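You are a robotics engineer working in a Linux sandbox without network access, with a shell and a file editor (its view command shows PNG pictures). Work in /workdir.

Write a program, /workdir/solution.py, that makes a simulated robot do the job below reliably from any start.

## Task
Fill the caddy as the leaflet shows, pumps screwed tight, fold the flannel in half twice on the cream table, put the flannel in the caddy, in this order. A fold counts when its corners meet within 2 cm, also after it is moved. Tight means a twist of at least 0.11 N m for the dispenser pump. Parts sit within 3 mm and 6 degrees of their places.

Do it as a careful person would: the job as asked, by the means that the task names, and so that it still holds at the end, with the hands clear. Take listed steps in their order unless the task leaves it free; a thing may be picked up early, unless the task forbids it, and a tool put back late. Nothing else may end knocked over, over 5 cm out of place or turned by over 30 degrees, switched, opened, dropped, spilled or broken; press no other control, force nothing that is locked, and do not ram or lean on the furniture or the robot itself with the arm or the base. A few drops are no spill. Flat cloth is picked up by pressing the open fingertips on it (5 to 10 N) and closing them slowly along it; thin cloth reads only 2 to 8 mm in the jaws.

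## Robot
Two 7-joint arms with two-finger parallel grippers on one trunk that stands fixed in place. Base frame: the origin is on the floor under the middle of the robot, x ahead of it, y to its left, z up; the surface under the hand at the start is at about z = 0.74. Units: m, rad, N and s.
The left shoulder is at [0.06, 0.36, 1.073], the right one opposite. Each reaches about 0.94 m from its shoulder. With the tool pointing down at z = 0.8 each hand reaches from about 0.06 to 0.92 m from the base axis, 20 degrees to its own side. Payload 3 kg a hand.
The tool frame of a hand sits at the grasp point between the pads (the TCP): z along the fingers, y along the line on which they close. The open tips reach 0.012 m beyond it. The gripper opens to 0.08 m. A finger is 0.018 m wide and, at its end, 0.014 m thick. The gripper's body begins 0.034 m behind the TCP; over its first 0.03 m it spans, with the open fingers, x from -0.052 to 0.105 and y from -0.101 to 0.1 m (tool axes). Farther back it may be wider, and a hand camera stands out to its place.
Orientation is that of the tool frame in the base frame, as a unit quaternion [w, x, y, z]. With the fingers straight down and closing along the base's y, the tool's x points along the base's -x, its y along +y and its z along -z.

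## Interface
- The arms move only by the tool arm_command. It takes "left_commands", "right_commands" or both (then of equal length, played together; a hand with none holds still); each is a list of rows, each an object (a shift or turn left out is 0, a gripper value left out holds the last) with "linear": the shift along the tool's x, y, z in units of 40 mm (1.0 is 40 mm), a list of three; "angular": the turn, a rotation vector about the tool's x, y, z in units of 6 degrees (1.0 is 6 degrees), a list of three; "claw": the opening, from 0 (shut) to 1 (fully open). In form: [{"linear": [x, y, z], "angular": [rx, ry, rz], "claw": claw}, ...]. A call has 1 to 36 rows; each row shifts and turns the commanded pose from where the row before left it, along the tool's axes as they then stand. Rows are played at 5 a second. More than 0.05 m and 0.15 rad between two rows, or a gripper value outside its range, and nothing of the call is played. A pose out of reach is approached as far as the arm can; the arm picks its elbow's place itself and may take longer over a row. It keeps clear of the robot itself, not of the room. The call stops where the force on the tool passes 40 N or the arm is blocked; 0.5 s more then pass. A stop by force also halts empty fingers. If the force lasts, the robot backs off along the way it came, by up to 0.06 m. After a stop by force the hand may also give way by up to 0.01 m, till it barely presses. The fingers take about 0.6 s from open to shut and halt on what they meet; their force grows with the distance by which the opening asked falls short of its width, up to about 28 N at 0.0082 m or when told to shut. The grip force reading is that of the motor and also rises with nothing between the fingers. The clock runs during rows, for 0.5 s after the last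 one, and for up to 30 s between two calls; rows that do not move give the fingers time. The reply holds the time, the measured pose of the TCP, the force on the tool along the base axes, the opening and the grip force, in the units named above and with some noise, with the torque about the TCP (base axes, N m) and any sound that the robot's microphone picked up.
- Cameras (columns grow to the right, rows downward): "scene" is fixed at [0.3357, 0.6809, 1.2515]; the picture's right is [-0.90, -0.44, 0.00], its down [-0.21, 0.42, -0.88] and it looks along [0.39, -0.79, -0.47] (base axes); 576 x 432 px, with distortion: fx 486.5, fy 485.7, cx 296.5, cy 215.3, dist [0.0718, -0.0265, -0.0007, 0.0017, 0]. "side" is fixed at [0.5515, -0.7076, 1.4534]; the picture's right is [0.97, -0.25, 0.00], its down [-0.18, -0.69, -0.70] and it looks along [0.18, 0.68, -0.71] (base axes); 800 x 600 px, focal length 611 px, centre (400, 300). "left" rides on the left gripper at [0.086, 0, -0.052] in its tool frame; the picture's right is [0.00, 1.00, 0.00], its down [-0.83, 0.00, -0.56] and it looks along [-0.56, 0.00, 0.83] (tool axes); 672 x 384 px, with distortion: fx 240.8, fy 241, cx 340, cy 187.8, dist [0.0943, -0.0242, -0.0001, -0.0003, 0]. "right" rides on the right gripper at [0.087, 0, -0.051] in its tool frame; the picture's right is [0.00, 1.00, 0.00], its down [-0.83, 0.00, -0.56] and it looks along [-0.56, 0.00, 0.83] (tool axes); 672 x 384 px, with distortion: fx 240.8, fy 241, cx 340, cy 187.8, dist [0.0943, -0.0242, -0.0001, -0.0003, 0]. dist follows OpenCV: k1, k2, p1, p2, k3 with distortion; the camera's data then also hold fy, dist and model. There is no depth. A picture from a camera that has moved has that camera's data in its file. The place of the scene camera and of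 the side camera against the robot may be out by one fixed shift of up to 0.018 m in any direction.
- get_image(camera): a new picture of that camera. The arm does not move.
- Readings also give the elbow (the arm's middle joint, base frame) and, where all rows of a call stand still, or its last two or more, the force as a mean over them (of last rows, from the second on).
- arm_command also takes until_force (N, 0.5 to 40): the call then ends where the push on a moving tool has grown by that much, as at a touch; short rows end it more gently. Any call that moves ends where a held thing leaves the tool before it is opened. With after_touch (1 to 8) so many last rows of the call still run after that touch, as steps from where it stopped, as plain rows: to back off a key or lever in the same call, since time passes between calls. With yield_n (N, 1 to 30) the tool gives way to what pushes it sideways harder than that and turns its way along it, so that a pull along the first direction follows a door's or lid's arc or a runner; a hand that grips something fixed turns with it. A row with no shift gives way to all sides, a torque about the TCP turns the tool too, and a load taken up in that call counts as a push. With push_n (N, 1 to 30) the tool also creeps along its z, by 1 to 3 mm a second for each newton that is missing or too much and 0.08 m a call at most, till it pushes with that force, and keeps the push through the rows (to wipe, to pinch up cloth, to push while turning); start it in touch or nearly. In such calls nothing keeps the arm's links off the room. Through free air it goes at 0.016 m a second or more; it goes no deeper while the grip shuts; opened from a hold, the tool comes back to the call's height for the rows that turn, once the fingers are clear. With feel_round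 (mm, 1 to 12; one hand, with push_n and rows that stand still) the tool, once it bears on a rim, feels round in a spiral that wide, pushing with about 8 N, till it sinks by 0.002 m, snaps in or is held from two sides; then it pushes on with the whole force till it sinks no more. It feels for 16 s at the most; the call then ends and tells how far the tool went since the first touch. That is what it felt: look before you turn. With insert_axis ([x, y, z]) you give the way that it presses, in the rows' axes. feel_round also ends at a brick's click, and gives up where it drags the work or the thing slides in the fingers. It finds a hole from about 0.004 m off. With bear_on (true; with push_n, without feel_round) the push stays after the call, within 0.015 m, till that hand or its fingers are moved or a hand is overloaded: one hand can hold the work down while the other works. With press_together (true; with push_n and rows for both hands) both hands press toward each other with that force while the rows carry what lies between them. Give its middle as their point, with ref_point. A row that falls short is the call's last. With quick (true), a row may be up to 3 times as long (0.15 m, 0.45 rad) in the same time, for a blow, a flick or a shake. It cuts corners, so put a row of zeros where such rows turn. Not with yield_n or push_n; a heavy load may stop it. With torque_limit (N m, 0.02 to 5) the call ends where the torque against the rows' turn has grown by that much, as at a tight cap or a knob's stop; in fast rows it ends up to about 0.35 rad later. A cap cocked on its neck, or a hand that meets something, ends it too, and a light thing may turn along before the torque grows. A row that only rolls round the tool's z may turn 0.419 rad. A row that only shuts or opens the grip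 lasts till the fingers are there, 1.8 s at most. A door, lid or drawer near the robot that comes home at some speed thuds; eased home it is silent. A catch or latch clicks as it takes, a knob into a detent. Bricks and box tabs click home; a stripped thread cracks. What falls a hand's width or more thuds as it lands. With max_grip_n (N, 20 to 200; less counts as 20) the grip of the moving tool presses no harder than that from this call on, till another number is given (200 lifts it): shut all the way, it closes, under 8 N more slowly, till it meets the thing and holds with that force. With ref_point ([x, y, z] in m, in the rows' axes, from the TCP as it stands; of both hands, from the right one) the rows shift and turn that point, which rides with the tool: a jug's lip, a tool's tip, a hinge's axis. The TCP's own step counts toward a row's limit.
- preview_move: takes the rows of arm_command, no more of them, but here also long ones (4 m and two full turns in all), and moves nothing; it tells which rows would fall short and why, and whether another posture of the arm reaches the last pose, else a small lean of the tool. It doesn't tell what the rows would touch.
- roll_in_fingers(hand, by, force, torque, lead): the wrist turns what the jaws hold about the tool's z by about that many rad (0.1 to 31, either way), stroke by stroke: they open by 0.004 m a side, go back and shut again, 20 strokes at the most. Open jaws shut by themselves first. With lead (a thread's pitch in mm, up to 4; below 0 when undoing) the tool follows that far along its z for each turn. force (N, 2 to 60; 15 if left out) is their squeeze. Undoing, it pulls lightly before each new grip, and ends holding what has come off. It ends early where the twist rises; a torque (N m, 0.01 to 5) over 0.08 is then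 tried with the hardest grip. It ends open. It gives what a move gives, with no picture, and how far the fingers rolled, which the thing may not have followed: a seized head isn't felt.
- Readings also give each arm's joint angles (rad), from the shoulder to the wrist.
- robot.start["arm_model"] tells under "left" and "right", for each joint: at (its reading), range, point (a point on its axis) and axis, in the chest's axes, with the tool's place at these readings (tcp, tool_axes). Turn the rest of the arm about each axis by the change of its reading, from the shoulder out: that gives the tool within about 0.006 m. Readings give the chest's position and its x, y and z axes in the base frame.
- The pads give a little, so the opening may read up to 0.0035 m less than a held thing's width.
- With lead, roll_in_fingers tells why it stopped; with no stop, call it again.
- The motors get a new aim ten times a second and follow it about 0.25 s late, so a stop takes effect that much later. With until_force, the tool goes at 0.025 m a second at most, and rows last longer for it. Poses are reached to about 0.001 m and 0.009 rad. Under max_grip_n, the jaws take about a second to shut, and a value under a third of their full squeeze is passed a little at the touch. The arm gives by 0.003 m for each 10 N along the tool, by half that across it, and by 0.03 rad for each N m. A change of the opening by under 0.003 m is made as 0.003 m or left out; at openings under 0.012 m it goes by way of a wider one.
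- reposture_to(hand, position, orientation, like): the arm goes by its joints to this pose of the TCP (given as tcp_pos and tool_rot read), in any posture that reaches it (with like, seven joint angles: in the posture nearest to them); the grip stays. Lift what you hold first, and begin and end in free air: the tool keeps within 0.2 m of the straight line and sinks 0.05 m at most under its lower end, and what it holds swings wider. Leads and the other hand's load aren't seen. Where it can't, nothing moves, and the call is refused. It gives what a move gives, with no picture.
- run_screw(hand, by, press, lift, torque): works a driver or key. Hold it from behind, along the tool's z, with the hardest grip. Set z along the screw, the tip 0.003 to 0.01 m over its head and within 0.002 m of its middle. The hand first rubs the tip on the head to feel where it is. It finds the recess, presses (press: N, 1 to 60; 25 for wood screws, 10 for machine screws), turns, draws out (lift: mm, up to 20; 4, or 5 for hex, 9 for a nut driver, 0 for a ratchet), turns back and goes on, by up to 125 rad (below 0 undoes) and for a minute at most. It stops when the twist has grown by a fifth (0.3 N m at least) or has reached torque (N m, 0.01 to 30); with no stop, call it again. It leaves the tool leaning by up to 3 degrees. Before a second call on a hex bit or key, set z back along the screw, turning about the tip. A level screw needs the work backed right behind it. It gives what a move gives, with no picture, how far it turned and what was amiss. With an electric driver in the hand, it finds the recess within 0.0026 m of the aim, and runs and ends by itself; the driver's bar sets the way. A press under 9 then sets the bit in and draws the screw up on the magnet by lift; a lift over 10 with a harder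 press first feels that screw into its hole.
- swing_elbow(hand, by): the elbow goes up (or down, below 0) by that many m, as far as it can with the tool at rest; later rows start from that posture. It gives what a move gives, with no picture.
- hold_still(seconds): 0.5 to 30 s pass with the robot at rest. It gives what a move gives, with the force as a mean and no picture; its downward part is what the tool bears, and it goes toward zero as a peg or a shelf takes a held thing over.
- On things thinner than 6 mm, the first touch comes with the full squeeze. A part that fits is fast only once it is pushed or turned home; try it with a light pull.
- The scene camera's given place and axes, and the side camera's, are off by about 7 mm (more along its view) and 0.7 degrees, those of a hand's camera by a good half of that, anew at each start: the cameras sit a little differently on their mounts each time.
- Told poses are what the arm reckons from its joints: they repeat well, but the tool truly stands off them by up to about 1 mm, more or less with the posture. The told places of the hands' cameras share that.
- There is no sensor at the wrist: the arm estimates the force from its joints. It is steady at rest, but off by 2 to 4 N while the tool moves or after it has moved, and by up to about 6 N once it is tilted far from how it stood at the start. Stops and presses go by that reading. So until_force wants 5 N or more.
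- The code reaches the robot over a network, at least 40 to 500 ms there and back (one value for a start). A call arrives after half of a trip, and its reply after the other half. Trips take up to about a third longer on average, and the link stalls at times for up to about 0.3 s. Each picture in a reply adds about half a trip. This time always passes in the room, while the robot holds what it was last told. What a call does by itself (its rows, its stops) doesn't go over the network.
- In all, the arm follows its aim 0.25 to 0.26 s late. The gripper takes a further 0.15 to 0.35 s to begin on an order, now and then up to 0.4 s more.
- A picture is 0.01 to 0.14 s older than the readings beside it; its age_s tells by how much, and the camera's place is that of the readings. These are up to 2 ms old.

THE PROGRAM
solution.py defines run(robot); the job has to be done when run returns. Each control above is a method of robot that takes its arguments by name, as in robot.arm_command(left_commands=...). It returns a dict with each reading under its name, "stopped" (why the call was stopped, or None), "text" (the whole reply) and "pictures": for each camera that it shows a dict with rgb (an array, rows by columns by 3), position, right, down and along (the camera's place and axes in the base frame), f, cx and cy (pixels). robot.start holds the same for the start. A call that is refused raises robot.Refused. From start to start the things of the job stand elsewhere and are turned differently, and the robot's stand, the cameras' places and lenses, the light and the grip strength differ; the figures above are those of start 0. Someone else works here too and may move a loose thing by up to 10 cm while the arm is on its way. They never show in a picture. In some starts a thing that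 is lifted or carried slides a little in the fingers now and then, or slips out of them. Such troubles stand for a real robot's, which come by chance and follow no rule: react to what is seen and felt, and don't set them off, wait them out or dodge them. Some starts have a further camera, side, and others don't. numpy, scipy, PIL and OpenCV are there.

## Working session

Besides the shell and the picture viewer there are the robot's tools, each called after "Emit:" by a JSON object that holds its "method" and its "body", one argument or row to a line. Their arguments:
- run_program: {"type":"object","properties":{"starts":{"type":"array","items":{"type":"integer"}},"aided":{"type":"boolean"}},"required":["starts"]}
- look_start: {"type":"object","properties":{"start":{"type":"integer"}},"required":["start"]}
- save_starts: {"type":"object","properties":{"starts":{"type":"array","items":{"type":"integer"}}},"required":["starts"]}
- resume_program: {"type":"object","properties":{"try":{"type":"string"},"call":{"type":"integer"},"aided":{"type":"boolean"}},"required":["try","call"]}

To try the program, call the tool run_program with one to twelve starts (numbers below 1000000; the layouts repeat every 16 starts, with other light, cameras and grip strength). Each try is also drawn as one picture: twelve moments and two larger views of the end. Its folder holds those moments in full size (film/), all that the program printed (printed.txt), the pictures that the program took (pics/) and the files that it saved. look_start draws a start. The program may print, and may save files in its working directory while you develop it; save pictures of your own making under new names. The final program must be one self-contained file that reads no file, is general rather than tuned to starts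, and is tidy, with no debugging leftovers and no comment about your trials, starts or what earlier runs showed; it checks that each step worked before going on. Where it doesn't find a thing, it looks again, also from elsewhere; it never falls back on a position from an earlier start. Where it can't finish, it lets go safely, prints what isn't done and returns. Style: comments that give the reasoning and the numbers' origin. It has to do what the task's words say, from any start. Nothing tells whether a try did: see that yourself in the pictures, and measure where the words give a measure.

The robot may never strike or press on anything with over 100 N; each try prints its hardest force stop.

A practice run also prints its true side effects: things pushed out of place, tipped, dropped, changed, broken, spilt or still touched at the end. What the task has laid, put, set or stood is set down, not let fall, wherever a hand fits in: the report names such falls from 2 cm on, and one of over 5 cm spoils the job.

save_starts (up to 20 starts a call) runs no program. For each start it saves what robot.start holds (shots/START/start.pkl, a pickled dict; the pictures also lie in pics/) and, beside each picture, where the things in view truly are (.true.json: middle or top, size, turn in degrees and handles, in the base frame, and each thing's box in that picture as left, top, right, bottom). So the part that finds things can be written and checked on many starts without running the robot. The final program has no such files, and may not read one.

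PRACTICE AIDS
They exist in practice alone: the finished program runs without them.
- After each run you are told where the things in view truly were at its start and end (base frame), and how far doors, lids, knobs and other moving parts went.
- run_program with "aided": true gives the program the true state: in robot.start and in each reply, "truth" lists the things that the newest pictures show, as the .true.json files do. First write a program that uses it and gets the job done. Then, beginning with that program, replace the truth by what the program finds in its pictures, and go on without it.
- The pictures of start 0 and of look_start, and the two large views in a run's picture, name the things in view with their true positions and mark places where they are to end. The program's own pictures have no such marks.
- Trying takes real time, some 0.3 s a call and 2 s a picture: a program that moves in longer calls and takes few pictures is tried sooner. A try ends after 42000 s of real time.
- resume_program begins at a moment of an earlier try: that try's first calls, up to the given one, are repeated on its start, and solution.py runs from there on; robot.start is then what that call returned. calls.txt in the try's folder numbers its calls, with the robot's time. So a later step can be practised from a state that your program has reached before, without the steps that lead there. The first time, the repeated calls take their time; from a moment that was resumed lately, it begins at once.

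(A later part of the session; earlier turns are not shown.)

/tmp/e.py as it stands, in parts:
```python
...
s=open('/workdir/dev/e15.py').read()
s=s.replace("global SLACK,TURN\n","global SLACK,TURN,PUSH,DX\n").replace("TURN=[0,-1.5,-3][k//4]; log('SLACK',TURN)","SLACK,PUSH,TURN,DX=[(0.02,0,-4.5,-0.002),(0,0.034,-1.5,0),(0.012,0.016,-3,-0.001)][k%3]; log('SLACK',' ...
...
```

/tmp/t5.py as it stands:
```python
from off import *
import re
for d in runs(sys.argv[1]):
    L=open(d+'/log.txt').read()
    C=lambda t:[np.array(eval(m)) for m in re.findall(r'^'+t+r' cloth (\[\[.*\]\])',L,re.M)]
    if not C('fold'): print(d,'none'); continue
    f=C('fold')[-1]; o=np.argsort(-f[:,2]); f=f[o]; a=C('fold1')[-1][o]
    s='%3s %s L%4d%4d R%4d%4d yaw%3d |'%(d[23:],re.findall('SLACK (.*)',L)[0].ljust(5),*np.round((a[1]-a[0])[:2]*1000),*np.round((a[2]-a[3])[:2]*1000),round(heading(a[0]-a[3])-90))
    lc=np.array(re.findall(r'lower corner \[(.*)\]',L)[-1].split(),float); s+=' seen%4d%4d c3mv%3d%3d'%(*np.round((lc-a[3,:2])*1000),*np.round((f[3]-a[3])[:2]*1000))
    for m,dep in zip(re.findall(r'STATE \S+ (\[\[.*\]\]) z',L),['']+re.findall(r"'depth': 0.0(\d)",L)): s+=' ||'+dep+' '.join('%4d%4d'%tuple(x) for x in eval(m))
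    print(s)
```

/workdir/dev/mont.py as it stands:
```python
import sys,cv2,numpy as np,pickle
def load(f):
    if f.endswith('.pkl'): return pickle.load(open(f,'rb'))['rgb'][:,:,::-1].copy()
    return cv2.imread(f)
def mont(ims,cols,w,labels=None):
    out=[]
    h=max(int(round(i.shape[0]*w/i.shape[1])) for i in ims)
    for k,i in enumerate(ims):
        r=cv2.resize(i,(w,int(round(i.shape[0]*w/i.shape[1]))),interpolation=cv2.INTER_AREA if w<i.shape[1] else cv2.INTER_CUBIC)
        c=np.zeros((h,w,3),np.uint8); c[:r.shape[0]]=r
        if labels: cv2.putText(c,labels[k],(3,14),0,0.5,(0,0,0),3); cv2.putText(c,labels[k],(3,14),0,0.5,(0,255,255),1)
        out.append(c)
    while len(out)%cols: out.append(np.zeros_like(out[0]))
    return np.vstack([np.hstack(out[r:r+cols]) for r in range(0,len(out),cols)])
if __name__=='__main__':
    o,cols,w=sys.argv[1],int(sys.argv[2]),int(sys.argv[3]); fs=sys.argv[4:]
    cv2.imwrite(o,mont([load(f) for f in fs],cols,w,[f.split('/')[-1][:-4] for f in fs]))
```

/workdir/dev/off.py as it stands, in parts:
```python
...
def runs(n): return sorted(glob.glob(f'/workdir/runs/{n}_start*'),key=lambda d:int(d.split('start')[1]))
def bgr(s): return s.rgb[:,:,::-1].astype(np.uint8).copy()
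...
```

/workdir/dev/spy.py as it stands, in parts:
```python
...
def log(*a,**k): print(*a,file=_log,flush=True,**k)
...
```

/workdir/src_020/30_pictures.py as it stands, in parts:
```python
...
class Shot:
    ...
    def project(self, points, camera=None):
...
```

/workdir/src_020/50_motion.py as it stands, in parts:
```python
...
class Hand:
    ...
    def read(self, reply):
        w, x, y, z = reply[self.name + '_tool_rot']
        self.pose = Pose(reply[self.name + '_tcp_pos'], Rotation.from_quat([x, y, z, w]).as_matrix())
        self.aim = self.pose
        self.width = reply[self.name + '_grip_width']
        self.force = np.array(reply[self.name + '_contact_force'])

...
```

View /workdir/v/a.png

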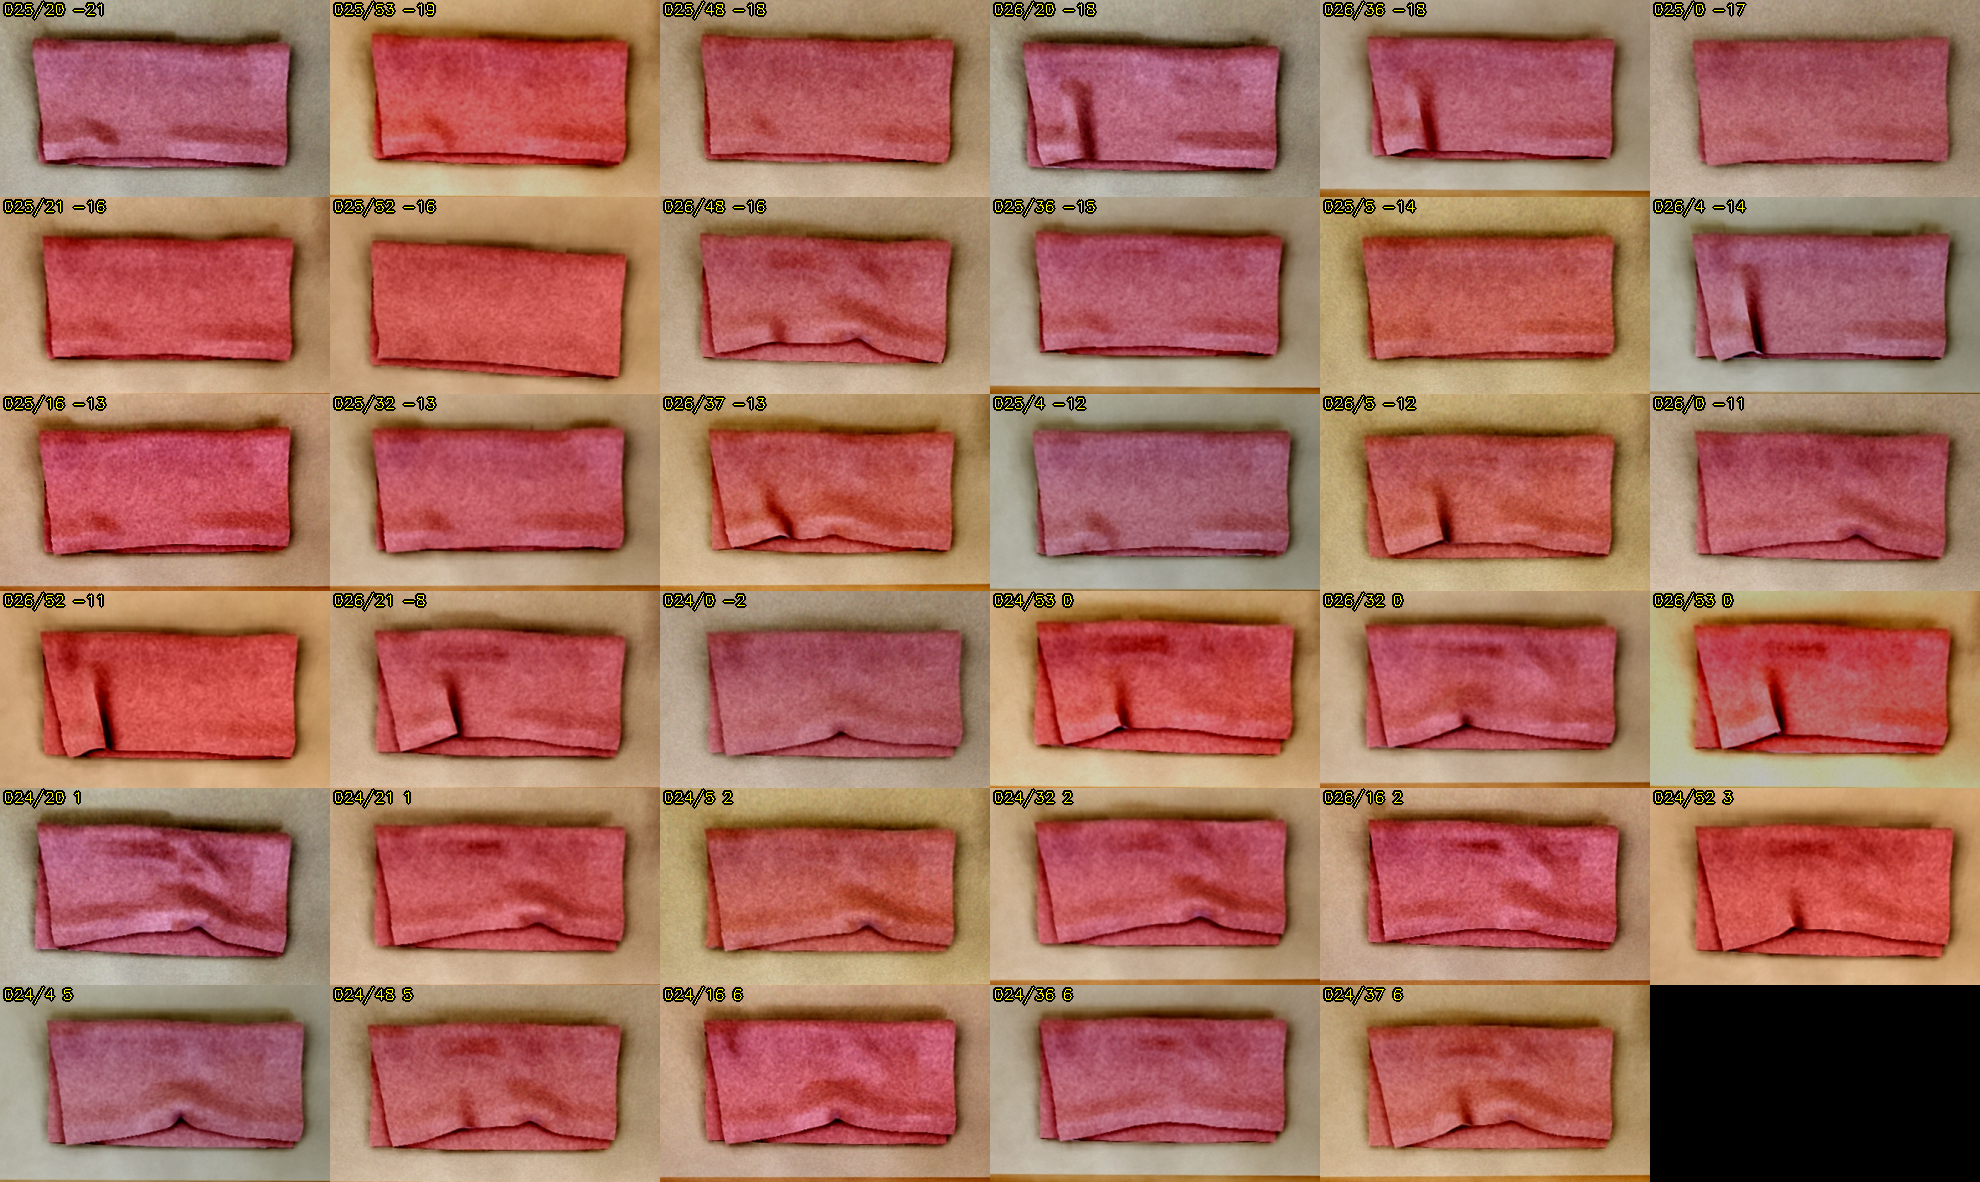

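```bash
cd /workdir; ./py /tmp/t5.py 024; ./py /tmp/t6.py 024; ./py /tmp/t5.py 025;  grep -h -A3 "^CARRY" runs/024_start0/log.txt | head -20; ls src_020; cat /tmp/t2.py
```

```text
  0 0.016 L  -4 -21 R  13  -5 yaw -1 | seen   0   2 c3mv -1  7 ||   5  -5    2  -7   10  -7 ||4  -7  -1  -10  -2    6  -6 ||5 -10   6  -14   3    5  -2
  4 0.016 L  -3 -22 R   8  -5 yaw -1 | seen   0   5 c3mv -1  6 ||   1  -2   -3   3    7  -5 ||5  -3   1  -11   7    6  -5 ||4   0   1   -6   4   10  -5
  5 0.016 L  -4 -24 R   7  -4 yaw -1 | seen  -1   6 c3mv  0  6 ||  -1  -2   -5   0    6  -6 ||4  -3  -1  -10   0    7  -4 ||5  -5   0  -15   7    8  -3
 16 0.016 L  -5 -22 R  11  -7 yaw -1 | seen  -1   6 c3mv -2  8 ||   3  -2   -3   4   10  -8 ||5  -4  -3   -9  -2   10 -11 ||4  -7   3   -8   5    6  -6
 20 0.02  L   3 -25 R   4   1 yaw -2 | seen  -1   8 c3mv -1  7 ||   1   2    5   3    5  -2 ||4   8  -6    5   1    3   0 ||5  -4   1    5   5    9  -3
 21 0.02  L   0 -23 R  12  -4 yaw -1 | seen   0   4 c3mv -1  6 ||   3  -1    4   0   13  -9 ||5   2  -7    8  -6   27 -15 ||4   3  -9    7  -5   27 -15
 32 0.02  L  -1 -24 R  12  -3 yaw -1 | seen  -2   4 c3mv -1  8 ||   1  -2    2   0   11  -5 ||4  -4   0   -9   3    7  -5 ||5  -4  -2  -10   3   12 -10
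 36 0.02  L  -3 -26 R  13  -7 yaw -1 | seen   1   0 c3mv -1  6 ||   2  -4   -2   2   13  -8 ||5   3  -2    0   4   16  -8 ||4  -3   2   -7   7    9  -7
 37 0.024 L  -3 -32 R  10  -2 yaw -1 | seen  -1   9 c3mv -1 10 ||   3  -4    4   2    9  -5 ||4   3  -4   -3   7    3   0 ||5   4  -6    9  -1   15  -7
 48 0.024 L   0 -29 R  11  -3 yaw  0 | seen  -2  10 c3mv  0  6 ||  -2   0    0   5    9  -5 ||5  -9   0  -10   6    8 -10 ||4  -5   6   -7  10    7  -6
 52 0.024 L  -2 -32 R  14  -4 yaw -2 | seen   0   1 c3mv -1  6 ||   4  -4    6  -1   14  -6 ||4   7  -2    6   0   19  -5 ||5   6   3   15   4   30  -6
 53 0.024 L   0 -33 R  17  -7 yaw -2 | seen  -2  10 c3mv -1 10 ||  -1   3    2   3   15  -9 ||5  11   1   12   3   30 -11 ||4   5 -25    1 -13   11 -23
  0 meas-true L   -3   1 R    0   1 | B moved    1   1   -1   0 | fall L  -40  16 R  -24 -18 | pinch L  -35  18 R  -34 -24 w ['0.0042', '0.0042']
  4 meas-true L   -2  -1 R   -1   0 | B moved    0   0   -2  -1 | fall L  -40  16 R  -27 -19 | pinch L  -38  14 R  -30 -26 w ['0.0045', '0.0045']
  5 meas-true L   -5  -3 R   -2   2 | B moved    0   0   -2   0 | fall L  -39  15 R  -27 -19 | pinch L  -37  13 R  -29 -29 w ['0.0057', '0.004']
 16 meas-true L    0   2 R    0   1 | B moved    0   0   -1   0 | fall L  -44  14 R  -25 -20 | pinch L  -36  14 R  -32 -27 w ['0.0042', '0.0042']
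 20 meas-true L    0   0 R   -1   1 | B moved    1   1   -2  -1 | fall L  -34  15 R  -31 -12 | pinch L  -39  13 R  -31 -25 w ['0.0042', '0.0057']
 21 meas-true L   -2   1 R   -2   1 | B moved    0   0   -1   0 | fall L  -37  15 R  -21 -16 | pinch L  -37  13 R  -32 -25 w ['0.0043', '0.0043']
 32 meas-true L   -1   1 R   -1   1 | B moved    0   0   -1   0 | fall L  -39  15 R  -22 -15 | pinch L  -36  14 R  -32 -25 w ['0.004', '0.004']
 36 meas-true L   -1   1 R   -1   1 | B moved    0   1    0   0 | fall L  -41  13 R  -21 -19 | pinch L  -37  15 R  -32 -24 w ['0.0042', '0.0042']
 37 meas-true L   -1  -1 R   -3   4 | B moved    0   0   -3  -1 | fall L  -41  10 R  -23 -15 | pinch L  -38  11 R  -31 -24 w ['0.0042', '0.0042']
 48 meas-true L   -3  -1 R   -2   1 | B moved    0   0   -1   0 | fall L  -37  12 R  -23 -13 | pinch L  -34  18 R  -34 -16 w ['0.0042', '0.0057']
 52 meas-true L   -1   0 R   -2   2 | B moved    0   0   -2   0 | fall L  -39   9 R  -21 -13 | pinch L  -37  11 R  -32 -22 w ['0.004', '0.004']
 53 meas-true L   -1   1 R   -1   1 | B moved    0   1   -3  -1 | fall L  -37   8 R  -19 -17 | pinch L  -37   9 R  -32 -22 w ['0.0054', '0.0039']
  0 0     L  -5 -11 R   0  -1 yaw  0 | seen   0  -1 c3mv -1  6 ||   2  -9    0 -26   -1  -2 ||4  12 -17   10 -31    3  -8 ||5  15  -5   11 -19    7   2
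  4 0     L  -4 -15 R   4  -1 yaw  0 | seen   0   2 c3mv -1 -1 ||  -1   6   -3  -6    3  -2 ||5 -12  12  -14   0    4   0 ||4  -6  13   -8   1    9  -2
  5 0     L  -2 -13 R   4  -4 yaw  0 | seen  -3  10 c3mv -2  4 ||  -2   9   -2  -5    2  -5 ||4  -2  14   -4   1    9  -6 ||5  -5  16   -7   1    9  -7
 16 0     L  -2 -12 R   4  -2 yaw  1 | seen  -1   6 c3mv -1  3 ||   2   5    1  -8    3  -4 ||5   7   6    1  -5    6  -4 ||4  10   5    4  -4    7  -6
 20 -1.5  L   3 -10 R   0   1 yaw -1 | seen  -1   8 c3mv -1  3 ||   0   6    7 -15   -1   0 ||4  10   5    9 -12    8  -1 ||5   2   6    2 -12   -2  -2
 21 -1.5  L   1 -10 R  -2  -1 yaw  0 | seen   0   0 c3mv  0 -4 ||   0  10    0  -6   -4  -1 ||5  -6  15   -8  -1   -8   3 ||4   2  13    1  -2   -3   0
 32 -1.5  L  -4 -14 R   2  -3 yaw  0 | seen   1   1 c3mv -1  5 ||   2  -9    0 -22    2  -4 ||4   5  -3    7 -17   12  -8 ||5  -1 -28   -4 -40    4 -28
 36 -1.5  L   2  -9 R   0   0 yaw  0 | seen  -2   6 c3mv -1  2 ||   2   6    6  -9   -1  -1 ||5   4   7    4  -7    2   1 ||4  12   9   11  -5   11  -2
/workdir/runs/025_start37 none
 48 -3    L   5  -9 R  -2   1 yaw  0 | seen  -2   5 c3mv  0  4 ||  -1   7    3 -11   -3   1 ||5   4   4    5 -15   -1  -5 ||4   7   5    7 -10    7  -7
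 52 -3    L   7  -9 R   1  -2 yaw -3 | seen   0   4 c3mv -2 -1 ||   2   6   12 -10    1  -2 ||4  -7  10   11 -10    2  -3 ||5 -11  13    7  -9    2  -6
 53 -3    L   3 -13 R   3  -2 yaw -1 | seen  -1   4 c3mv -1  5 ||   2  -3    6 -22    2  -2 ||5   8  -1    8 -21    5  -3 ||4  11 -15    7 -31    3  -9
CARRY {'depth': 0.04}
#82 shot t0c right
#88 shot t0p right
  pinched 0.0139
--
CARRY {'depth': 0.058}
#99 shot t1c right
#105 shot t1p right
  pinched 0.0151
00_head.py
10_geometry.py
20_things.py
30_pictures.py
40_fitting.py
45_outline.py
50_motion.py
60_scene.py
65_planning.py
67_sliding.py
70_filling.py
80_flannel.py
90_run.py
from off import *
import re
def frame(o,c):
    m=c[:,:2].mean(0)-o.middle; a=o.yaw+90*round((heading(m)+135-o.yaw)/90); return a
def rel(c,a):
    q=(c[:,:2]-c[3,:2])@yawed(a)[:2,:2]*1000; return ' |'.join('%4d%4d'%tuple(np.round(q[i])) for i in (0,1,2))
for b in sys.argv[1:]:
  for d in runs(b):
    L=open(d+'/log.txt').read()
    g=lambda t:(lambda m:np.array(eval(m[-1])) if m else None)(re.findall(r'^'+t+r' cloth (\[\[.*\]\])',L,re.M))
    a,e=g('fold2' if b=='011' else 'over2'),g('end')
    if a is None or e is None: continue
    m=pickle.load(open(d+'/mounts.pkl','rb')); f=max(glob.glob(d+'/shot_*.pkl'),key=os.path.getmtime) if b!='011' else d+'/shot_end.pkl'
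    if not os.path.exists(f): print([os.path.basename(x) for x in glob.glob(d+'/shot_*')][-12:]); break
    s=load(f); s.remount(m[s.raw['cam']]); o=Outline(s,0.025); an=frame(o,e)
    if a[0,2]<a[1,2]: a=a[[1,0,3,2]]; e=e[[1,0,3,2]]
    print(d[14:].rjust(3),re.findall('CARRY_AT (.*)',L),rel(a,0),' -> ',rel(e,an),' z',np.round((e[:,2]-e[3,2])*1000)[:3],round(an))
```

```bash
cd /workdir; for f in 5 6 7 8 9 10 11 12 13 14; do echo "== e$f: $(head -1 dev/e$f.py)"; grep -h "^def \|^ *#\|^V\|^PLAN" dev/e$f.py | cut -c1-190 | tail -n +2 | head -14; done; ls runs | cut -c1-3 | uniq -c | tr '\n' ' '; cat src/50_motion.py
```

```text
== e5: Z=0.7535
def st(b,*names):
def pump_exp(b,var):
def drag_exp(b,var):
def run(robot):
== e6: Z=0.7535
def fit(h,p,yaw,toward=None):
def zt(R): return 0.74+0.012*-R[2,2]+0.009*abs(R[2,0])+0.0015
def top(b,tag,both=False):
def survey(b):
def pinch1(b,h,g,yaw,op=0.04,dz=0,toward=None):
def bring(b,m):
def spread(b,c):
def both(x,z,half,lean=0): return [([x,YC+half,z],down(-90,lean,-10)),([x,YC-half,z],down(90,lean,10))]
def fold1(b,c,var):
def fold2(b,c,var):
def carry(b,c,var):
def gaps(c): return np.round(sorted(np.linalg.norm(c[i]-c[j])*1000 for i in range(4) for j in range(i))).astype(int).tolist()
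def run(robot):
== e7: BATCH=8
def park(A): return Pose([0.5,-0.3,1.03],tool(30))
def over(S,A,tag,xy=(0.66,0.11)):
def jaw(xy,z,inward,side,lean=0):
    # closing axis along `inward`; side=+1: yaw = inward-90
def tipz(op,lean,under):
def pinch(S,A,spots,V,under=0.0015,tag=None):
def release(S,A,inward,op,anchor):
V1=[dict(op=0.04,outer=0.008,anchor=0,lean=0),dict(op=0.032,outer=0.008,anchor=1,lean=0),dict(op=0.035,outer=-0.003,anchor=1,lean=7),
def bring(S,A,k):
def take(S,A,c,V,tag):
def pair(A,x,z,half,lean=0,y=YC,a=0):
def go2(A,*stages,**kw): return A.move({h:[s[h] for s in stages] for h in A.hands},**kw)
def spread(S,A,V,Rl):
def fold1(S,A,V,Rl):
== e8: BATCH=9
def park(h): return Pose([0.5,-0.3,1.03],tool(30)) if h.name=='right' else Pose([0.5,0.36,1.03],tool(0))
def overview(A,tag,y=YC,height=LAYER):
def calibrate(A):
def jaw(xy,z,inward,side,lean=0): return Pose(at(xy,z),tool(inward-90*side,lean,inward))
def edge_pinch(A,spots,op,anchor,layers,gap=0.003,lean_end=None,under=None):
def release(A,inward,op,anchor=1,n=4):
def bring(A,o):
def hem(o):
def take(A,l,r,tag,clean):
def pair(A,x,z,half,lean=0,y=YC,a=0):
def go2(A,*stages,**kw): return A.move({h:[s[h] for s in stages] for h in A.hands},**kw)
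def spread(A,l,r,tag):
def fl_(shot,a,b,default):
def fold1(A,l,r):
== e9: BATCH=10
def park(h): return Pose([0.5,-0.3,1.03],tool(30)) if h.name=='right' else Pose([0.5,0.36,1.03],tool(0))
def overview(A,tag,y=YC,height=LAYER):
def calibrate(A):
def jaw(xy,z,inward,side,lean=0): return Pose(at(xy,z),tool(inward-90*side,lean,inward))
def edge_pinch(A,spots,op,anchor,layers,delta,gap=0.009,tag=None):
def release(A,inward,op,anchor=1,n=4):
def bring(A,o):
def hem(o):
def take(A,l,r,tag,clean):
def pair(A,x,z,half,lean=0,y=YC,a=0):
def go2(A,*stages,**kw): return A.move({h:[s[h] for s in stages] for h in A.hands},**kw)
def spread(A,l,r,tag):
def fl_(shot,a,b,default):
def fold1(A,l,r):
== e10: BATCH=10
def park(h): return Pose([0.5,-0.3,1.03],tool(30)) if h.name=='right' else Pose([0.5,0.36,1.03],tool(0))
def overview(A,tag,y=YC,height=LAYER):
def calibrate(A):
def jaw(xy,z,inward,side,lean=0): return Pose(at(xy,z),tool(inward-90*side,lean,inward))
def edge_pinch(A,spots,op,anchor,layers,delta,gap=0.009,tag=None,cap=20):
def release(A,inward,op,anchor=1,n=4):
def bring(A,o):
def hem(o):
def take(A,l,r,tag,clean):
def pair(A,x,z,half,lean=0,y=YC,a=0):
def go2(A,*stages,**kw): return A.move({h:[s[h] for s in stages] for h in A.hands},**kw)
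def spread(A,l,r,tag):
def fl_(shot,a,b,default):
def fold1(A,l,r):
== e11: def truth(tag):
def run(robot):
== e12: # ---- carry trials on the table
def gaps(c): return np.round(sorted(np.linalg.norm((c[i]-c[j])[:2])*1000 for i in range(4) for j in range(i))).astype(int).tolist()
def look(h,tag): S.tag=tag; return h.look()
def state(F,tag):
def release(A,R,final,tilt3,W=0.07):
def trial(A,F,o,yaw,tag,mode,d=0.07,op=0.078,z=0.768,tilt=14,reach=0.09):
def stroke(A,F,o,yaw,tag,z,shift):
def jog(A,F,o,yaw,tag,shift):
VARIANTS={'n7lo':dict(mode='near'),'n7hi':dict(mode='near',z=0.784,tilt=0),'r7lo':dict(mode='right'),'diag':dict(mode='diag'),
def run(robot):
== e13: # ---- carry trials from a resumed folded state
def top(A,F,o,yaw,tag,u=0.07,v=0.07,turn=0,op=0.08,push=14,z0=0.757,side=-1,shut=0.0,rows=10):
def run(robot):
== e14: # ---- cloth trials: mirrored second fold, carry by the bend
def gaps(c): return np.round(sorted(np.linalg.norm((c[i]-c[j])[:2])*1000 for i in range(4) for j in range(i))).astype(int).tolist()
def look(h,tag): S.tag=tag; return h.look()
def state(F,tag):
def take_hem(self, left, right):
def first_fold(self, left, right):
def second_fold(self, outline):
def by_bend(A,F,o,yaw,tag,opening,path,depth=0.065):
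def run(robot):
      1 002       1 003       4 004       8 005       8 006      12 007      12 008      12 009      12 010      12 011       2 012       2 013       1 014       2 015       1 016      12 017      12 018       1 019      12 020      12 023      12 024      12 025      12 026 # ---------------------------------------------------------------------------------------------
# Moving the arms
# ---------------------------------------------------------------------------------------------
WIDE = 0.08                          # the gripper's full opening
TIP = 0.012                          # how far the fingertips reach beyond the TCP
ROW_SHIFT, ROW_TURN = 0.048, 8.0     # just under a row's limits of 0.05 m and 0.15 rad
EYE, EYE_AXIS = np.array([0.086, 0.0, -0.052]), unit([-0.56, 0.0, 0.83])
EYE_TILT = 34.0                      # the angle between the camera's axis and the fingers
# The hand above the fingers: its slim body, the box on its back and the camera on its stalk.
HAND_BODY = np.vstack([shell([-0.032, -0.103, -0.09], [0.032, 0.103, -0.034]),
                       shell([-0.052, -0.045, -0.11], [-0.032, 0.045, -0.05]),
                       shell([0.04, -0.02, -0.09], [0.106, 0.02, -0.034])])
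CRUISE = TABLE + 0.15                # over all that stands on the table: a fitted pump is 0.135 high


@functools.lru_cache(maxsize=32)
def gripper(opening):
    """Points all over the hand, in the tool's frame. Above the pads the fingers splay outward."""
    y = opening / 2
    finger = np.vstack([shell([-0.009, y, -0.012], [0.009, y + 0.015, TIP]),
                        shell([-0.012, y + 0.005, -0.034], [0.012, y + 0.026, -0.012])])
    return np.vstack([finger, finger * [1, -1, 1], HAND_BODY])


def viewpoint(target, yaw, tilt, distance, roll=0.0):
    """The hand's pose that has its camera look at the target along `yaw`, `tilt` off the vertical."""
    R = tool(yaw, tilt - EYE_TILT)
    sight = R @ EYE_AXIS
    R = rotation(sight * math.radians(roll)) @ R
    return Pose(target - distance * sight - R @ EYE, R)


class Hand:
    """One arm with its gripper and camera, as last read."""

    def __init__(self, arms, name):
        self.arms, self.name = arms, name
        start = arms.robot.start
        self.shoulder = np.add(start['chest position'], start['arm_model'][name]['point'][1])
        self.mount, self.cream = np.zeros(6), None
        self.read(start)

    def read(self, reply):
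        w, x, y, z = reply[self.name + '_tool_rot']
        self.pose = Pose(reply[self.name + '_tcp_pos'], Rotation.from_quat([x, y, z, w]).as_matrix())
        self.aim = self.pose
        self.width = reply[self.name + '_grip_width']
        self.force = np.array(reply[self.name + '_contact_force'])

    def outward(self, p):
        return heading(np.subtract(p[:2], self.shoulder[:2]))

    def stretch(self, pose):
        """From shoulder to wrist. By arm_model the wrist is 0.207 behind the TCP and 0.088 aside."""
        z = pose.R[:, 2]
        arm = pose.p - 0.207 * z - self.shoulder
        return math.hypot(arm @ z, np.linalg.norm(arm - (arm @ z) * z) - 0.088)

    def twist(self, pose):
        """The hand's yaw against the arm, which is what the last joint has to give."""
        z = pose.R[:, 2]
        upright = rotation(np.cross(z, -UP) / np.sinc(math.acos(np.clip(-z[2], -1, 1)) / math.pi)) @ pose.R
        return wrap(heading(-upright[:, 0]) - self.outward(pose.p))

    def reaches(self, pose):
        # The elbow's stop leaves 0.70 m to the wrist. The last joint gives 119 degrees toward the
        # arm's own side and 209 the other way.
        inward = self.twist(pose) * -np.sign(self.shoulder[1])
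        return self.stretch(pose) < 0.697 and -113 < inward < 150

    def leaning(self, p, yaw, toward=None, least=0.0):
        """The pose at p with the least lean that is within the arm's reach."""
        toward = self.outward(p) if toward is None else toward
        for lean in np.arange(least, 60.0, 2.0):
            pose = Pose(p, tool(yaw, lean, toward))
            if self.stretch(pose) < 0.695:
                break
        return pose

    def move(self, *poses, **options):
        return self.arms.move({self: poses}, **options)

    def route(self, start, end):
        """The poses that lead from one to the other; a wide turn must go the way the wrist can."""
        twists = self.twist(start), self.twist(end)
        middle = (start.p + end.p) / 2
        turn = [self.leaning(middle, self.outward(middle) + np.mean(twists))]
        return turn * int(np.ptp(twists) > 140) + [end]

    def overhead(self, pose):
        """The pose raised till the whole hand is at cruising height, as near as the arm reaches."""
        pose = pose.shifted(UP * max(0.0, CRUISE - pose.points(gripper(WIDE))[:, 2].min()))
        while self.stretch(pose) > 0.695:
            pose = pose.shifted(at(towards(self.outward(pose.p)) * -0.003, 0.0))
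        return pose

    def travel(self, pose, opening=WIDE):
        """Go up, across and down to a pose with the empty hand; the fingers move only once it is up."""
        up, over = self.overhead(self.pose), self.overhead(pose)
        if dist(up.p, self.pose.p) > 0.002:
            self.arms.insist(self.move(up))
        self.arms.insist(self.move(*self.route(up, over), pose, opening=opening, settle=1))

    def grip(self, opening):
        self.arms.grip([self], opening)

    def look(self):
        picture = self.arms.robot.get_image(camera=self.name)['pictures'][self.name]
        shot = Shot(picture, self.pose, self.width, self.mount, self.cream)
        self.cream = shot.cream if self.cream is None else self.cream
        return shot


class Arms:
    """Turns poses into rows of arm_command and keeps the readings."""

    def __init__(self, robot):
        self.robot, self.stopped = robot, None
        self.left, self.right = self.hands = Hand(self, 'left'), Hand(self, 'right')

    def call(self, control, **arguments):
        reply = getattr(self.robot, control)(**arguments)
        self.stopped = reply.get('stopped')
        for hand in self.hands:
            hand.read(reply)
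        return reply

    def play(self, paths, openings, pressing=False, **options):
        """Play one pose and one opening (or None) a row for each hand. Tells whether they arrived.

        Rows count from the commanded pose. In free air that is the measured one; a hand that
        is `pressing` stands off it by what the arm gives, so its aim is remembered.
        """
        for first in range(0, len(openings), 36):
            commands = {}
            for hand, path in paths.items():
                rows, before = [], hand.aim
                for pose, opening in zip(path[first:first + 36], openings[first:first + 36]):
                    row = {'linear': (before.local(pose.p) / 0.04).tolist(),
                           'angular': (rotvec(before.R.T @ pose.R) / math.radians(6)).tolist()}
                    rows.append(row if opening is None else {**row, 'claw': float(np.clip(opening / WIDE, 0, 1))})
                    before = pose
                commands[hand.name + '_commands'] = rows
            ends = {hand: path[:first + 36][-1] for hand, path in paths.items()}
            self.call('arm_command', **commands, **options)
            if self.stopped or any(dist(hand.pose.p, end.p) > 0.009 or hand.pose.angle_to(end) > 5
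                                   for hand, end in ends.items()):
                return False
            for hand, end in ends.items():
                hand.aim = end if pressing else hand.pose
        return True

    def move(self, routes, speed=0.24, turn=ROW_TURN, opening=None, settle=0, **options):
        """Go straight from pose to pose, all hands in step."""
        paths = {hand: [hand.aim] for hand in routes}
        for stage in zip(*routes.values()):
            legs = [(hand, path[-1], pose) for (hand, path), pose in zip(paths.items(), stage)]
            count = math.ceil(max(max(dist(a.p, b.p) / min(speed / 5, ROW_SHIFT), a.angle_to(b) / turn, 1e-6)
                                  for _, a, b in legs))
            for hand, a, b in legs:
                paths[hand] += [a.between(b, k / count) for k in range(1, count + 1)]
        paths = {hand: path[1:] + path[-1:] * settle for hand, path in paths.items()}
        return self.play(paths, [opening] * len(next(iter(paths.values()))), **options)

    def insist(self, arrived):
        if not arrived:
            raise Trouble(self.stopped or 'an arm fell short of its aim')

    def grip(self, hands, opening):
        aims = [hand.aim for hand in hands]
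        self.play({hand: [hand.aim] for hand in hands}, [opening])
        if not self.stopped:
            for hand, aim in zip(hands, aims):
                hand.aim = aim
```

```bash
cd /workdir; cat > /tmp/t7.py <<'EOF'
from off import *
import re
rows=[]
for b in sys.argv[1:]:
  for d in runs(b):
    L=open(d+'/log.txt').read()
    f=re.findall(r'^fold cloth (\[\[.*\]\])',L,re.M)
    if not f: continue
    o=np.argsort(-np.array(eval(f[-1]))[:,2])
    st=[np.array(eval(m)) for m in re.findall(r'STATE \S+ (\[\[.*\]\]) z',L)]
    for i,part in enumerate(L.split('CARRY ')[1:]):
        w=re.findall(r'pinched (\S+)',part); up=re.findall(r'up cloth (\[\[.*\]\])',part); la=re.findall(r'laid cloth (\[\[.*\]\])',part)
        if not(w and up and la) or len(st)<i+2: continue
        u=np.array(eval(up[0]))[o]; l=np.array(eval(la[0]))[o]; D=st[i+1]-st[i]
        rows.append((part.split('\n')[0],u[0,2]-u[3,2],'%s/%-3s %d w%.1f upz %s upx %s before %s delta %s'%(b,d[23:],i,float(w[0])*1000,' '.join('%3d'%x for x in np.round((u[:,2]-0.74)*1000)),' '.join('%3d'%x for x in np.round((u[:3,0]-u[3,0])*1000)),' '.join('%3d'%x for x in st[i][:,0]),' |'.join('%4d%4d'%tuple(x) for x in D))))
for r in sorted(rows): print(r[0],r[2])
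EOF
./py /tmp/t7.py 024 025 026
```

```text
{'depth': 0.04} 026/21  1 w14.8 upz  36  40  33  29 upx   9   9   9 before  -8   4   8 delta    3   3 |   4   3 |  -3   3
{'depth': 0.04} 024/48  1 w16.0 upz  46  34  39  27 upx   4   4   3 before  -9 -10   8 delta    4   6 |   3   4 |  -1   4
{'depth': 0.04} 026/16  1 w15.2 upz  42  41  35  21 upx  -2   3   2 before -10   1   5 delta    9   4 |   7   3 |   1   2
{'depth': 0.04} 026/0   0 w15.3 upz  49  42  31  26 upx -11 -14  -3 before  -2   1   3 delta   -3   8 |  -2   6 |  -1   5
{'depth': 0.04} 024/4   1 w16.2 upz  53  32  36  25 upx   0  -2   3 before  -3 -11   6 delta    3   0 |   5  -3 |   4   0
{'depth': 0.04} 026/36  1 w18.5 upz  48  44  33  20 upx  14   5   3 before  -6   3   7 delta    3   5 |   3   4 |  -3   5
{'depth': 0.04} 025/0   0 w14.3 upz  50  37  28  21 upx -15 -15  -1 before   2   0  -1 delta   10  -8 |  10  -5 |   4  -6
{'depth': 0.04} 026/5   0 w14.3 upz  52  41  29  20 upx  -6  -6  -1 before  -1   3   2 delta   -8   3 |  -5   3 |   1   0
{'depth': 0.04} 025/32  0 w12.9 upz  66  33  30  28 upx -13 -14  -1 before   2   0   2 delta    3   6 |   7   5 |  10  -4
{'depth': 0.04} 025/53  1 w12.3 upz  68  65  36  28 upx   0  -5  -3 before   8   8   5 delta    3 -14 |  -1 -10 |  -2  -6
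{'depth': 0.04} 026/53  1 w13.4 upz  68  42  42  27 upx  13  -4   2 before  -3   0   5 delta    3   7 |   3   7 |   1   5
{'depth': 0.04} 026/4   1 w14.7 upz  68  47  34  24 upx   1 -12  -8 before   6   7   4 delta    3  -3 |   0  -7 |   3  -8
{'depth': 0.04} 025/52  0 w12.6 upz  65  68  24  20 upx  -9   0 -13 before   2  12   1 delta   -9   4 |  -1   0 |   1  -1
{'depth': 0.04} 025/4   1 w16.5 upz  72  31  39  26 upx  10  -6  -1 before -12 -14   4 delta    6   1 |   6   1 |   5  -2
{'depth': 0.04} 024/20  0 w13.9 upz  73  65  40  26 upx  25  15  -3 before   1   5   5 delta    7  -8 |   0  -2 |  -2   2
{'depth': 0.04} 026/32  0 w12.6 upz  73  68  39  26 upx  48  16  -3 before   3   5   5 delta   11  -3 |   4   0 |   0   0
{'depth': 0.04} 025/16  1 w15.6 upz  71  38  32  24 upx  12   0  11 before   7   1   6 delta    3  -1 |   3   1 |   1  -2
{'depth': 0.04} 025/5   0 w14.0 upz  73  42  37  25 upx   6  -3   2 before  -2  -2   2 delta    0   5 |  -2   6 |   7  -1
{'depth': 0.04} 026/20  0 w13.4 upz  74  67  43  25 upx   6  11   3 before  -1   6  -1 delta   -9   0 |   2   0 |   5   3
{'depth': 0.04} 025/48  1 w14.4 upz  70  42  28  21 upx  -2 -13  -3 before   4   5  -1 delta    3   1 |   2   5 |   8  -2
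{'depth': 0.04} 026/48  1 w11.4 upz  68  52  51  19 upx  -2  -2  -8 before  -7   8   2 delta    3  -3 |   2  -4 |   2  -3
{'depth': 0.04} 024/5   0 w11.5 upz  69  64  52  19 upx   2  -5  -2 before  -1  -5   6 delta   -2   1 |  -5   0 |   1   2
{'depth': 0.04} 025/21  1 w14.0 upz  70  37  26  20 upx  -7 -15  -3 before  -6  -8  -8 delta    8  -2 |   9  -1 |   5  -3
{'depth': 0.04} 026/37  0 w12.5 upz  75  68  28  24 upx   5   9  -3 before   5  10   1 delta    1   1 |  -1   1 |   4  -3
{'depth': 0.04} 024/53  1 w10.3 upz  71  62  46  19 upx  30   7   4 before  11  12  30 delta   -6 -26 | -11 -16 | -19 -12
{'depth': 0.04} 025/20  0 w14.1 upz  68  57  32  16 upx  23  15   5 before   0   7  -1 delta   10  -1 |   2   3 |   9  -1
{'depth': 0.04} 025/36  1 w13.5 upz  71  67  33  19 upx  11  -7   2 before   4   4   2 delta    8   2 |   7   2 |   9  -3
{'depth': 0.04} 026/52  0 w12.8 upz  74  40  29  20 upx   4 -13  -3 before   1   1   0 delta    2  -2 |   3  -5 |   5  -5
{'depth': 0.04} 024/16  1 w15.0 upz  80  35  41  25 upx  20  -5  -1 before  -4  -9  10 delta   -3   6 |   1   7 |  -4   5
{'depth': 0.04} 024/52  0 w10.9 upz  75  67  53  20 upx  22  20   9 before   4   6  14 delta    3   2 |   0   1 |   5   1
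{'depth': 0.04} 024/37  0 w12.7 upz  72  36  32  17 upx  40  -2  -2 before   3   4   9 delta    0   0 |  -7   5 |  -6   5
{'depth': 0.04} 024/32  0 w11.4 upz  73  63  54  16 upx  10   3   3 before   1   2  11 delta   -5   2 | -11   3 |  -4   0
{'depth': 0.04} 024/36  1 w13.8 upz  72  27  37  15 upx  42  -2  -3 before   3   0  16 delta   -6   4 |  -7   3 |  -7   1
{'depth': 0.04} 024/21  1 w11.3 upz  78  66  46  20 upx  20  18  15 before   2   8  27 delta    1  -2 |  -1   1 |   0   0
{'depth': 0.04} 024/0   0 w13.9 upz  77  41  35  18 upx  11  -5   8 before   5   2  10 delta  -12   4 | -12   5 |  -4   1
{'depth': 0.058} 026/20  1 w14.1 upz  37  46  35  25 upx   0  -3   1 before -10   8   4 delta    0   6 |  -4   1 |  -1  -1
{'depth': 0.058} 026/5   1 w13.5 upz  40  37  32  23 upx  -1  -3   1 before  -9  -2   3 delta   -3   2 |   1  -5 |   2  -2
{'depth': 0.058} 025/52  1 w13.9 upz  44  56  35  22 upx   1   3  -5 before  -7  11   2 delta   -4   3 |  -4   1 |   0  -3
{'depth': 0.058} 026/0   1 w15.1 upz  38  33  28  16 upx  -6  -8  -1 before  -5  -1   2 delta    0   3 |   3   3 |   1   3
{'depth': 0.058} 026/4   0 w15.8 upz  51  47  37  27 upx  -3  -6   0 before   0   0   0 delta    6  -1 |   7  -3 |   4  -4
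{'depth': 0.058} 024/0   1 w15.1 upz  57  36  39  32 upx   1  -6   3 before  -7 -10   6 delta   -3   7 |  -4   5 |  -1   4
{'depth': 0.058} 026/21  0 w14.4 upz  48  45  33  23 upx   9   9  11 before  -2   5   6 delta   -6   4 |  -1   0 |   2  -2
{'depth': 0.058} 026/36  0 w14.3 upz  51  45  33  25 upx   5   7   2 before   0   4   0 delta   -6   1 |  -1   1 |   7   0
{'depth': 0.058} 026/52  1 w13.9 upz  55  43  37  26 upx  -3  -5   1 before   3   4   5 delta    1  -2 |   0  -2 |  -4   0
{'depth': 0.058} 024/5   1 w13.5 upz  73  42  43  36 upx  21  -6   3 before  -3 -10   7 delta   -2   1 |  -5   7 |   1   1
{'depth': 0.058} 025/32  1 w16.3 upz  68  39  35  26 upx   5 -11   1 before   5   7  12 delta   -6 -25 | -11 -23 |  -8 -20
{'depth': 0.058} 024/53  0 w11.7 upz  70  60  39  25 upx  13   5   5 before  -1   2  15 delta   12  -2 |  10   0 |  15  -2
{'depth': 0.058} 024/37  1 w12.5 upz  80  70  40  33 upx  46  24   5 before   3  -3   3 delta    1  -2 |  12  -8 |  12  -7
{'depth': 0.058} 026/48  0 w13.9 upz  76  61  37  29 upx  11   1   0 before  -2   6  -1 delta   -5  -3 |   2  -6 |   3  -2
{'depth': 0.058} 024/52  1 w14.1 upz  58  46  42  11 upx   9   8  13 before   7   6  19 delta   -1   5 |   9   4 |  11  -1
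{'depth': 0.058} 024/4   0 w15.0 upz  80  38  33  29 upx  47   1   1 before   1  -3   7 delta   -4   3 |  -8   4 |  -1   0
{'depth': 0.058} 025/48  0 w14.1 upz  74  62  27  21 upx  16   1  -3 before  -1   3  -3 delta    5  -3 |   2  -4 |   2  -6
{'depth': 0.058} 025/5   1 w14.0 upz  83  36  35  28 upx  38  -2   1 before  -2  -4   9 delta   -3   2 |  -3   0 |   0  -1
{'depth': 0.058} 025/16  0 w14.0 upz  83  43  35  27 upx  31   3  12 before   2   1   3 delta    5   1 |   0   3 |   3   0
{'depth': 0.058} 025/20  1 w13.0 upz  81  72  34  25 upx  33   6  -1 before  10   9   8 delta   -8   1 |  -7   0 | -10  -1
{'depth': 0.058} 025/36  0 w14.2 upz  80  72  37  24 upx  26  22   3 before   2   6  -1 delta    2   1 |  -2   2 |   3   2
{'depth': 0.058} 025/53  0 w13.3 upz  84  59  34  27 upx  18 -10  -1 before   2   6   2 delta    6   2 |   2   1 |   3  -1
{'depth': 0.058} 026/32  1 w12.3 upz  71  64  24  14 upx  65  22  -3 before  14   9   5 delta    2  -4 |  -1  -3 |   3  -6
{'depth': 0.058} 025/0   1 w13.4 upz  79  36  24  20 upx  13 -24  -5 before  12  10   3 delta    3  12 |   1  12 |   4  10
{'depth': 0.058} 024/32  1 w11.1 upz  67  60  35   8 upx  22   7   8 before  -4  -9   7 delta    0  -2 |  -1   0 |   5  -5
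{'depth': 0.058} 025/21  0 w14.0 upz  85  48  31  25 upx  34 -11  -5 before   0   0  -4 delta   -6   5 |  -8   5 |  -4   4
{'depth': 0.058} 026/53  0 w12.1 upz  77  68  45  17 upx  83  53  14 before   1   4   7 delta   -4   1 |  -4   1 |  -2   2
{'depth': 0.058} 024/20  1 w11.2 upz  70  55  31  10 upx  33  21   0 before   8   5   3 delta  -12   7 |   0   4 |   6  -3
{'depth': 0.058} 025/4   0 w15.2 upz  88  41  37  27 upx  21 -10   1 before  -1  -3   3 delta  -11   6 | -11   6 |   1   2
{'depth': 0.058} 024/21  0 w11.3 upz  79  71  40  17 upx  33  25  10 before   3   4  13 delta   -1  -6 |   4  -6 |  14  -6
{'depth': 0.058} 026/37  1 w12.7 upz  81  51  27  19 upx  38 -13  -6 before   6   9   5 delta    7   3 |   3   3 |  -1   4
{'depth': 0.058} 024/36  0 w11.2 upz  79  73  50  16 upx  27  16  11 before   2  -2  13 delta    1   2 |   2   2 |   3   0
{'depth': 0.058} 024/48  0 w13.7 upz  88  48  48  20 upx  69  14  18 before  -2   0   9 delta   -7   0 | -10   1 |  -1  -5
{'depth': 0.058} 026/16  0 w12.0 upz  83  62  44  15 upx  24   8   3 before   0   2   6 delta  -10   2 |  -1  -2 |  -1  -2
{'depth': 0.058} 024/16  0 w12.6 upz  82  35  25  11 upx  48  -2  -4 before   3  -3  10 delta   -7  -1 |  -6  -6 |   0  -3
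```

```bash
cd /workdir; cat > /tmp/a.py <<'EOF'
from off import *
import re
def top(s,c,r=0.045,z=0.755,k=2600):
    X,Y=np.meshgrid(np.arange(c[0]+r*1.4,c[0]-r*0.6,-1/k),np.arange(c[1]+r*1.4,c[1]-r*0.6,-1/k),indexing='ij')
    uv=s.project(np.c_[X.ravel(),Y.ravel(),np.full(X.size,z)]).reshape(X.shape+(2,)).astype(np.float32)
    return cv2.remap(bgr(s),uv[...,0],uv[...,1],cv2.INTER_CUBIC)
rows=[]
for b in sys.argv[1:]:
    for d in runs(b):
        L=open(d+'/log.txt').read()
        for tag,q,g,a,bb in re.findall(r'STATE (\S+) (\[\[.*\]\]) z.*gap (\d+) .*sides \[(\S+) +(\S+) *\]',L):
            rows.append((int(g),float(a),float(bb),q,tag))
rows.sort()
for lo,hi in ((0,10),(11,14),(15,17),(18,20),(21,23),(24,27),(28,60)):
    r=[x for x in rows if lo<=x[0]<=hi]; print(lo,hi,len(r),'short',sorted(round(x[1]*1000) for x in r),'long',sorted(round(x[2]*1000) for x in r))
EOF
./py /tmp/a.py 024 025 026
```

```text
0 10 9 short [135, 135, 136, 136, 137, 137, 138, 141, 142] long [142, 143, 143, 143, 144, 144, 145, 146, 147]
11 14 16 short [134, 135, 136, 137, 138, 139, 139, 139, 139, 140, 140, 140, 141, 141, 141, 142] long [141, 141, 142, 143, 143, 143, 143, 143, 144, 144, 145, 145, 145, 146, 147, 148]
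15 17 20 short [137, 138, 138, 138, 138, 139, 139, 139, 139, 139, 139, 140, 140, 140, 141, 141, 141, 141, 141, 144] long [140, 143, 143, 143, 144, 144, 144, 144, 145, 146, 146, 147, 147, 147, 147, 147, 148, 148, 149, 150]
18 20 23 short [137, 137, 137, 138, 138, 138, 138, 139, 139, 139, 139, 139, 140, 140, 140, 140, 140, 141, 141, 142, 143, 145, 146] long [139, 140, 140, 141, 141, 142, 143, 143, 144, 144, 144, 145, 146, 146, 146, 147, 147, 148, 148, 148, 149, 150, 155]
21 23 18 short [136, 138, 138, 138, 138, 138, 139, 139, 140, 140, 140, 140, 141, 141, 142, 143, 145, 145] long [139, 139, 140, 142, 142, 142, 143, 143, 144, 145, 147, 148, 149, 149, 150, 151, 152, 156]
24 27 11 short [137, 137, 138, 139, 140, 140, 141, 141, 142, 142, 146] long [138, 139, 143, 144, 144, 146, 149, 150, 150, 151, 151]
28 60 8 short [136, 136, 139, 139, 140, 143, 145, 145] long [144, 145, 146, 148, 149, 149, 149, 153]
```

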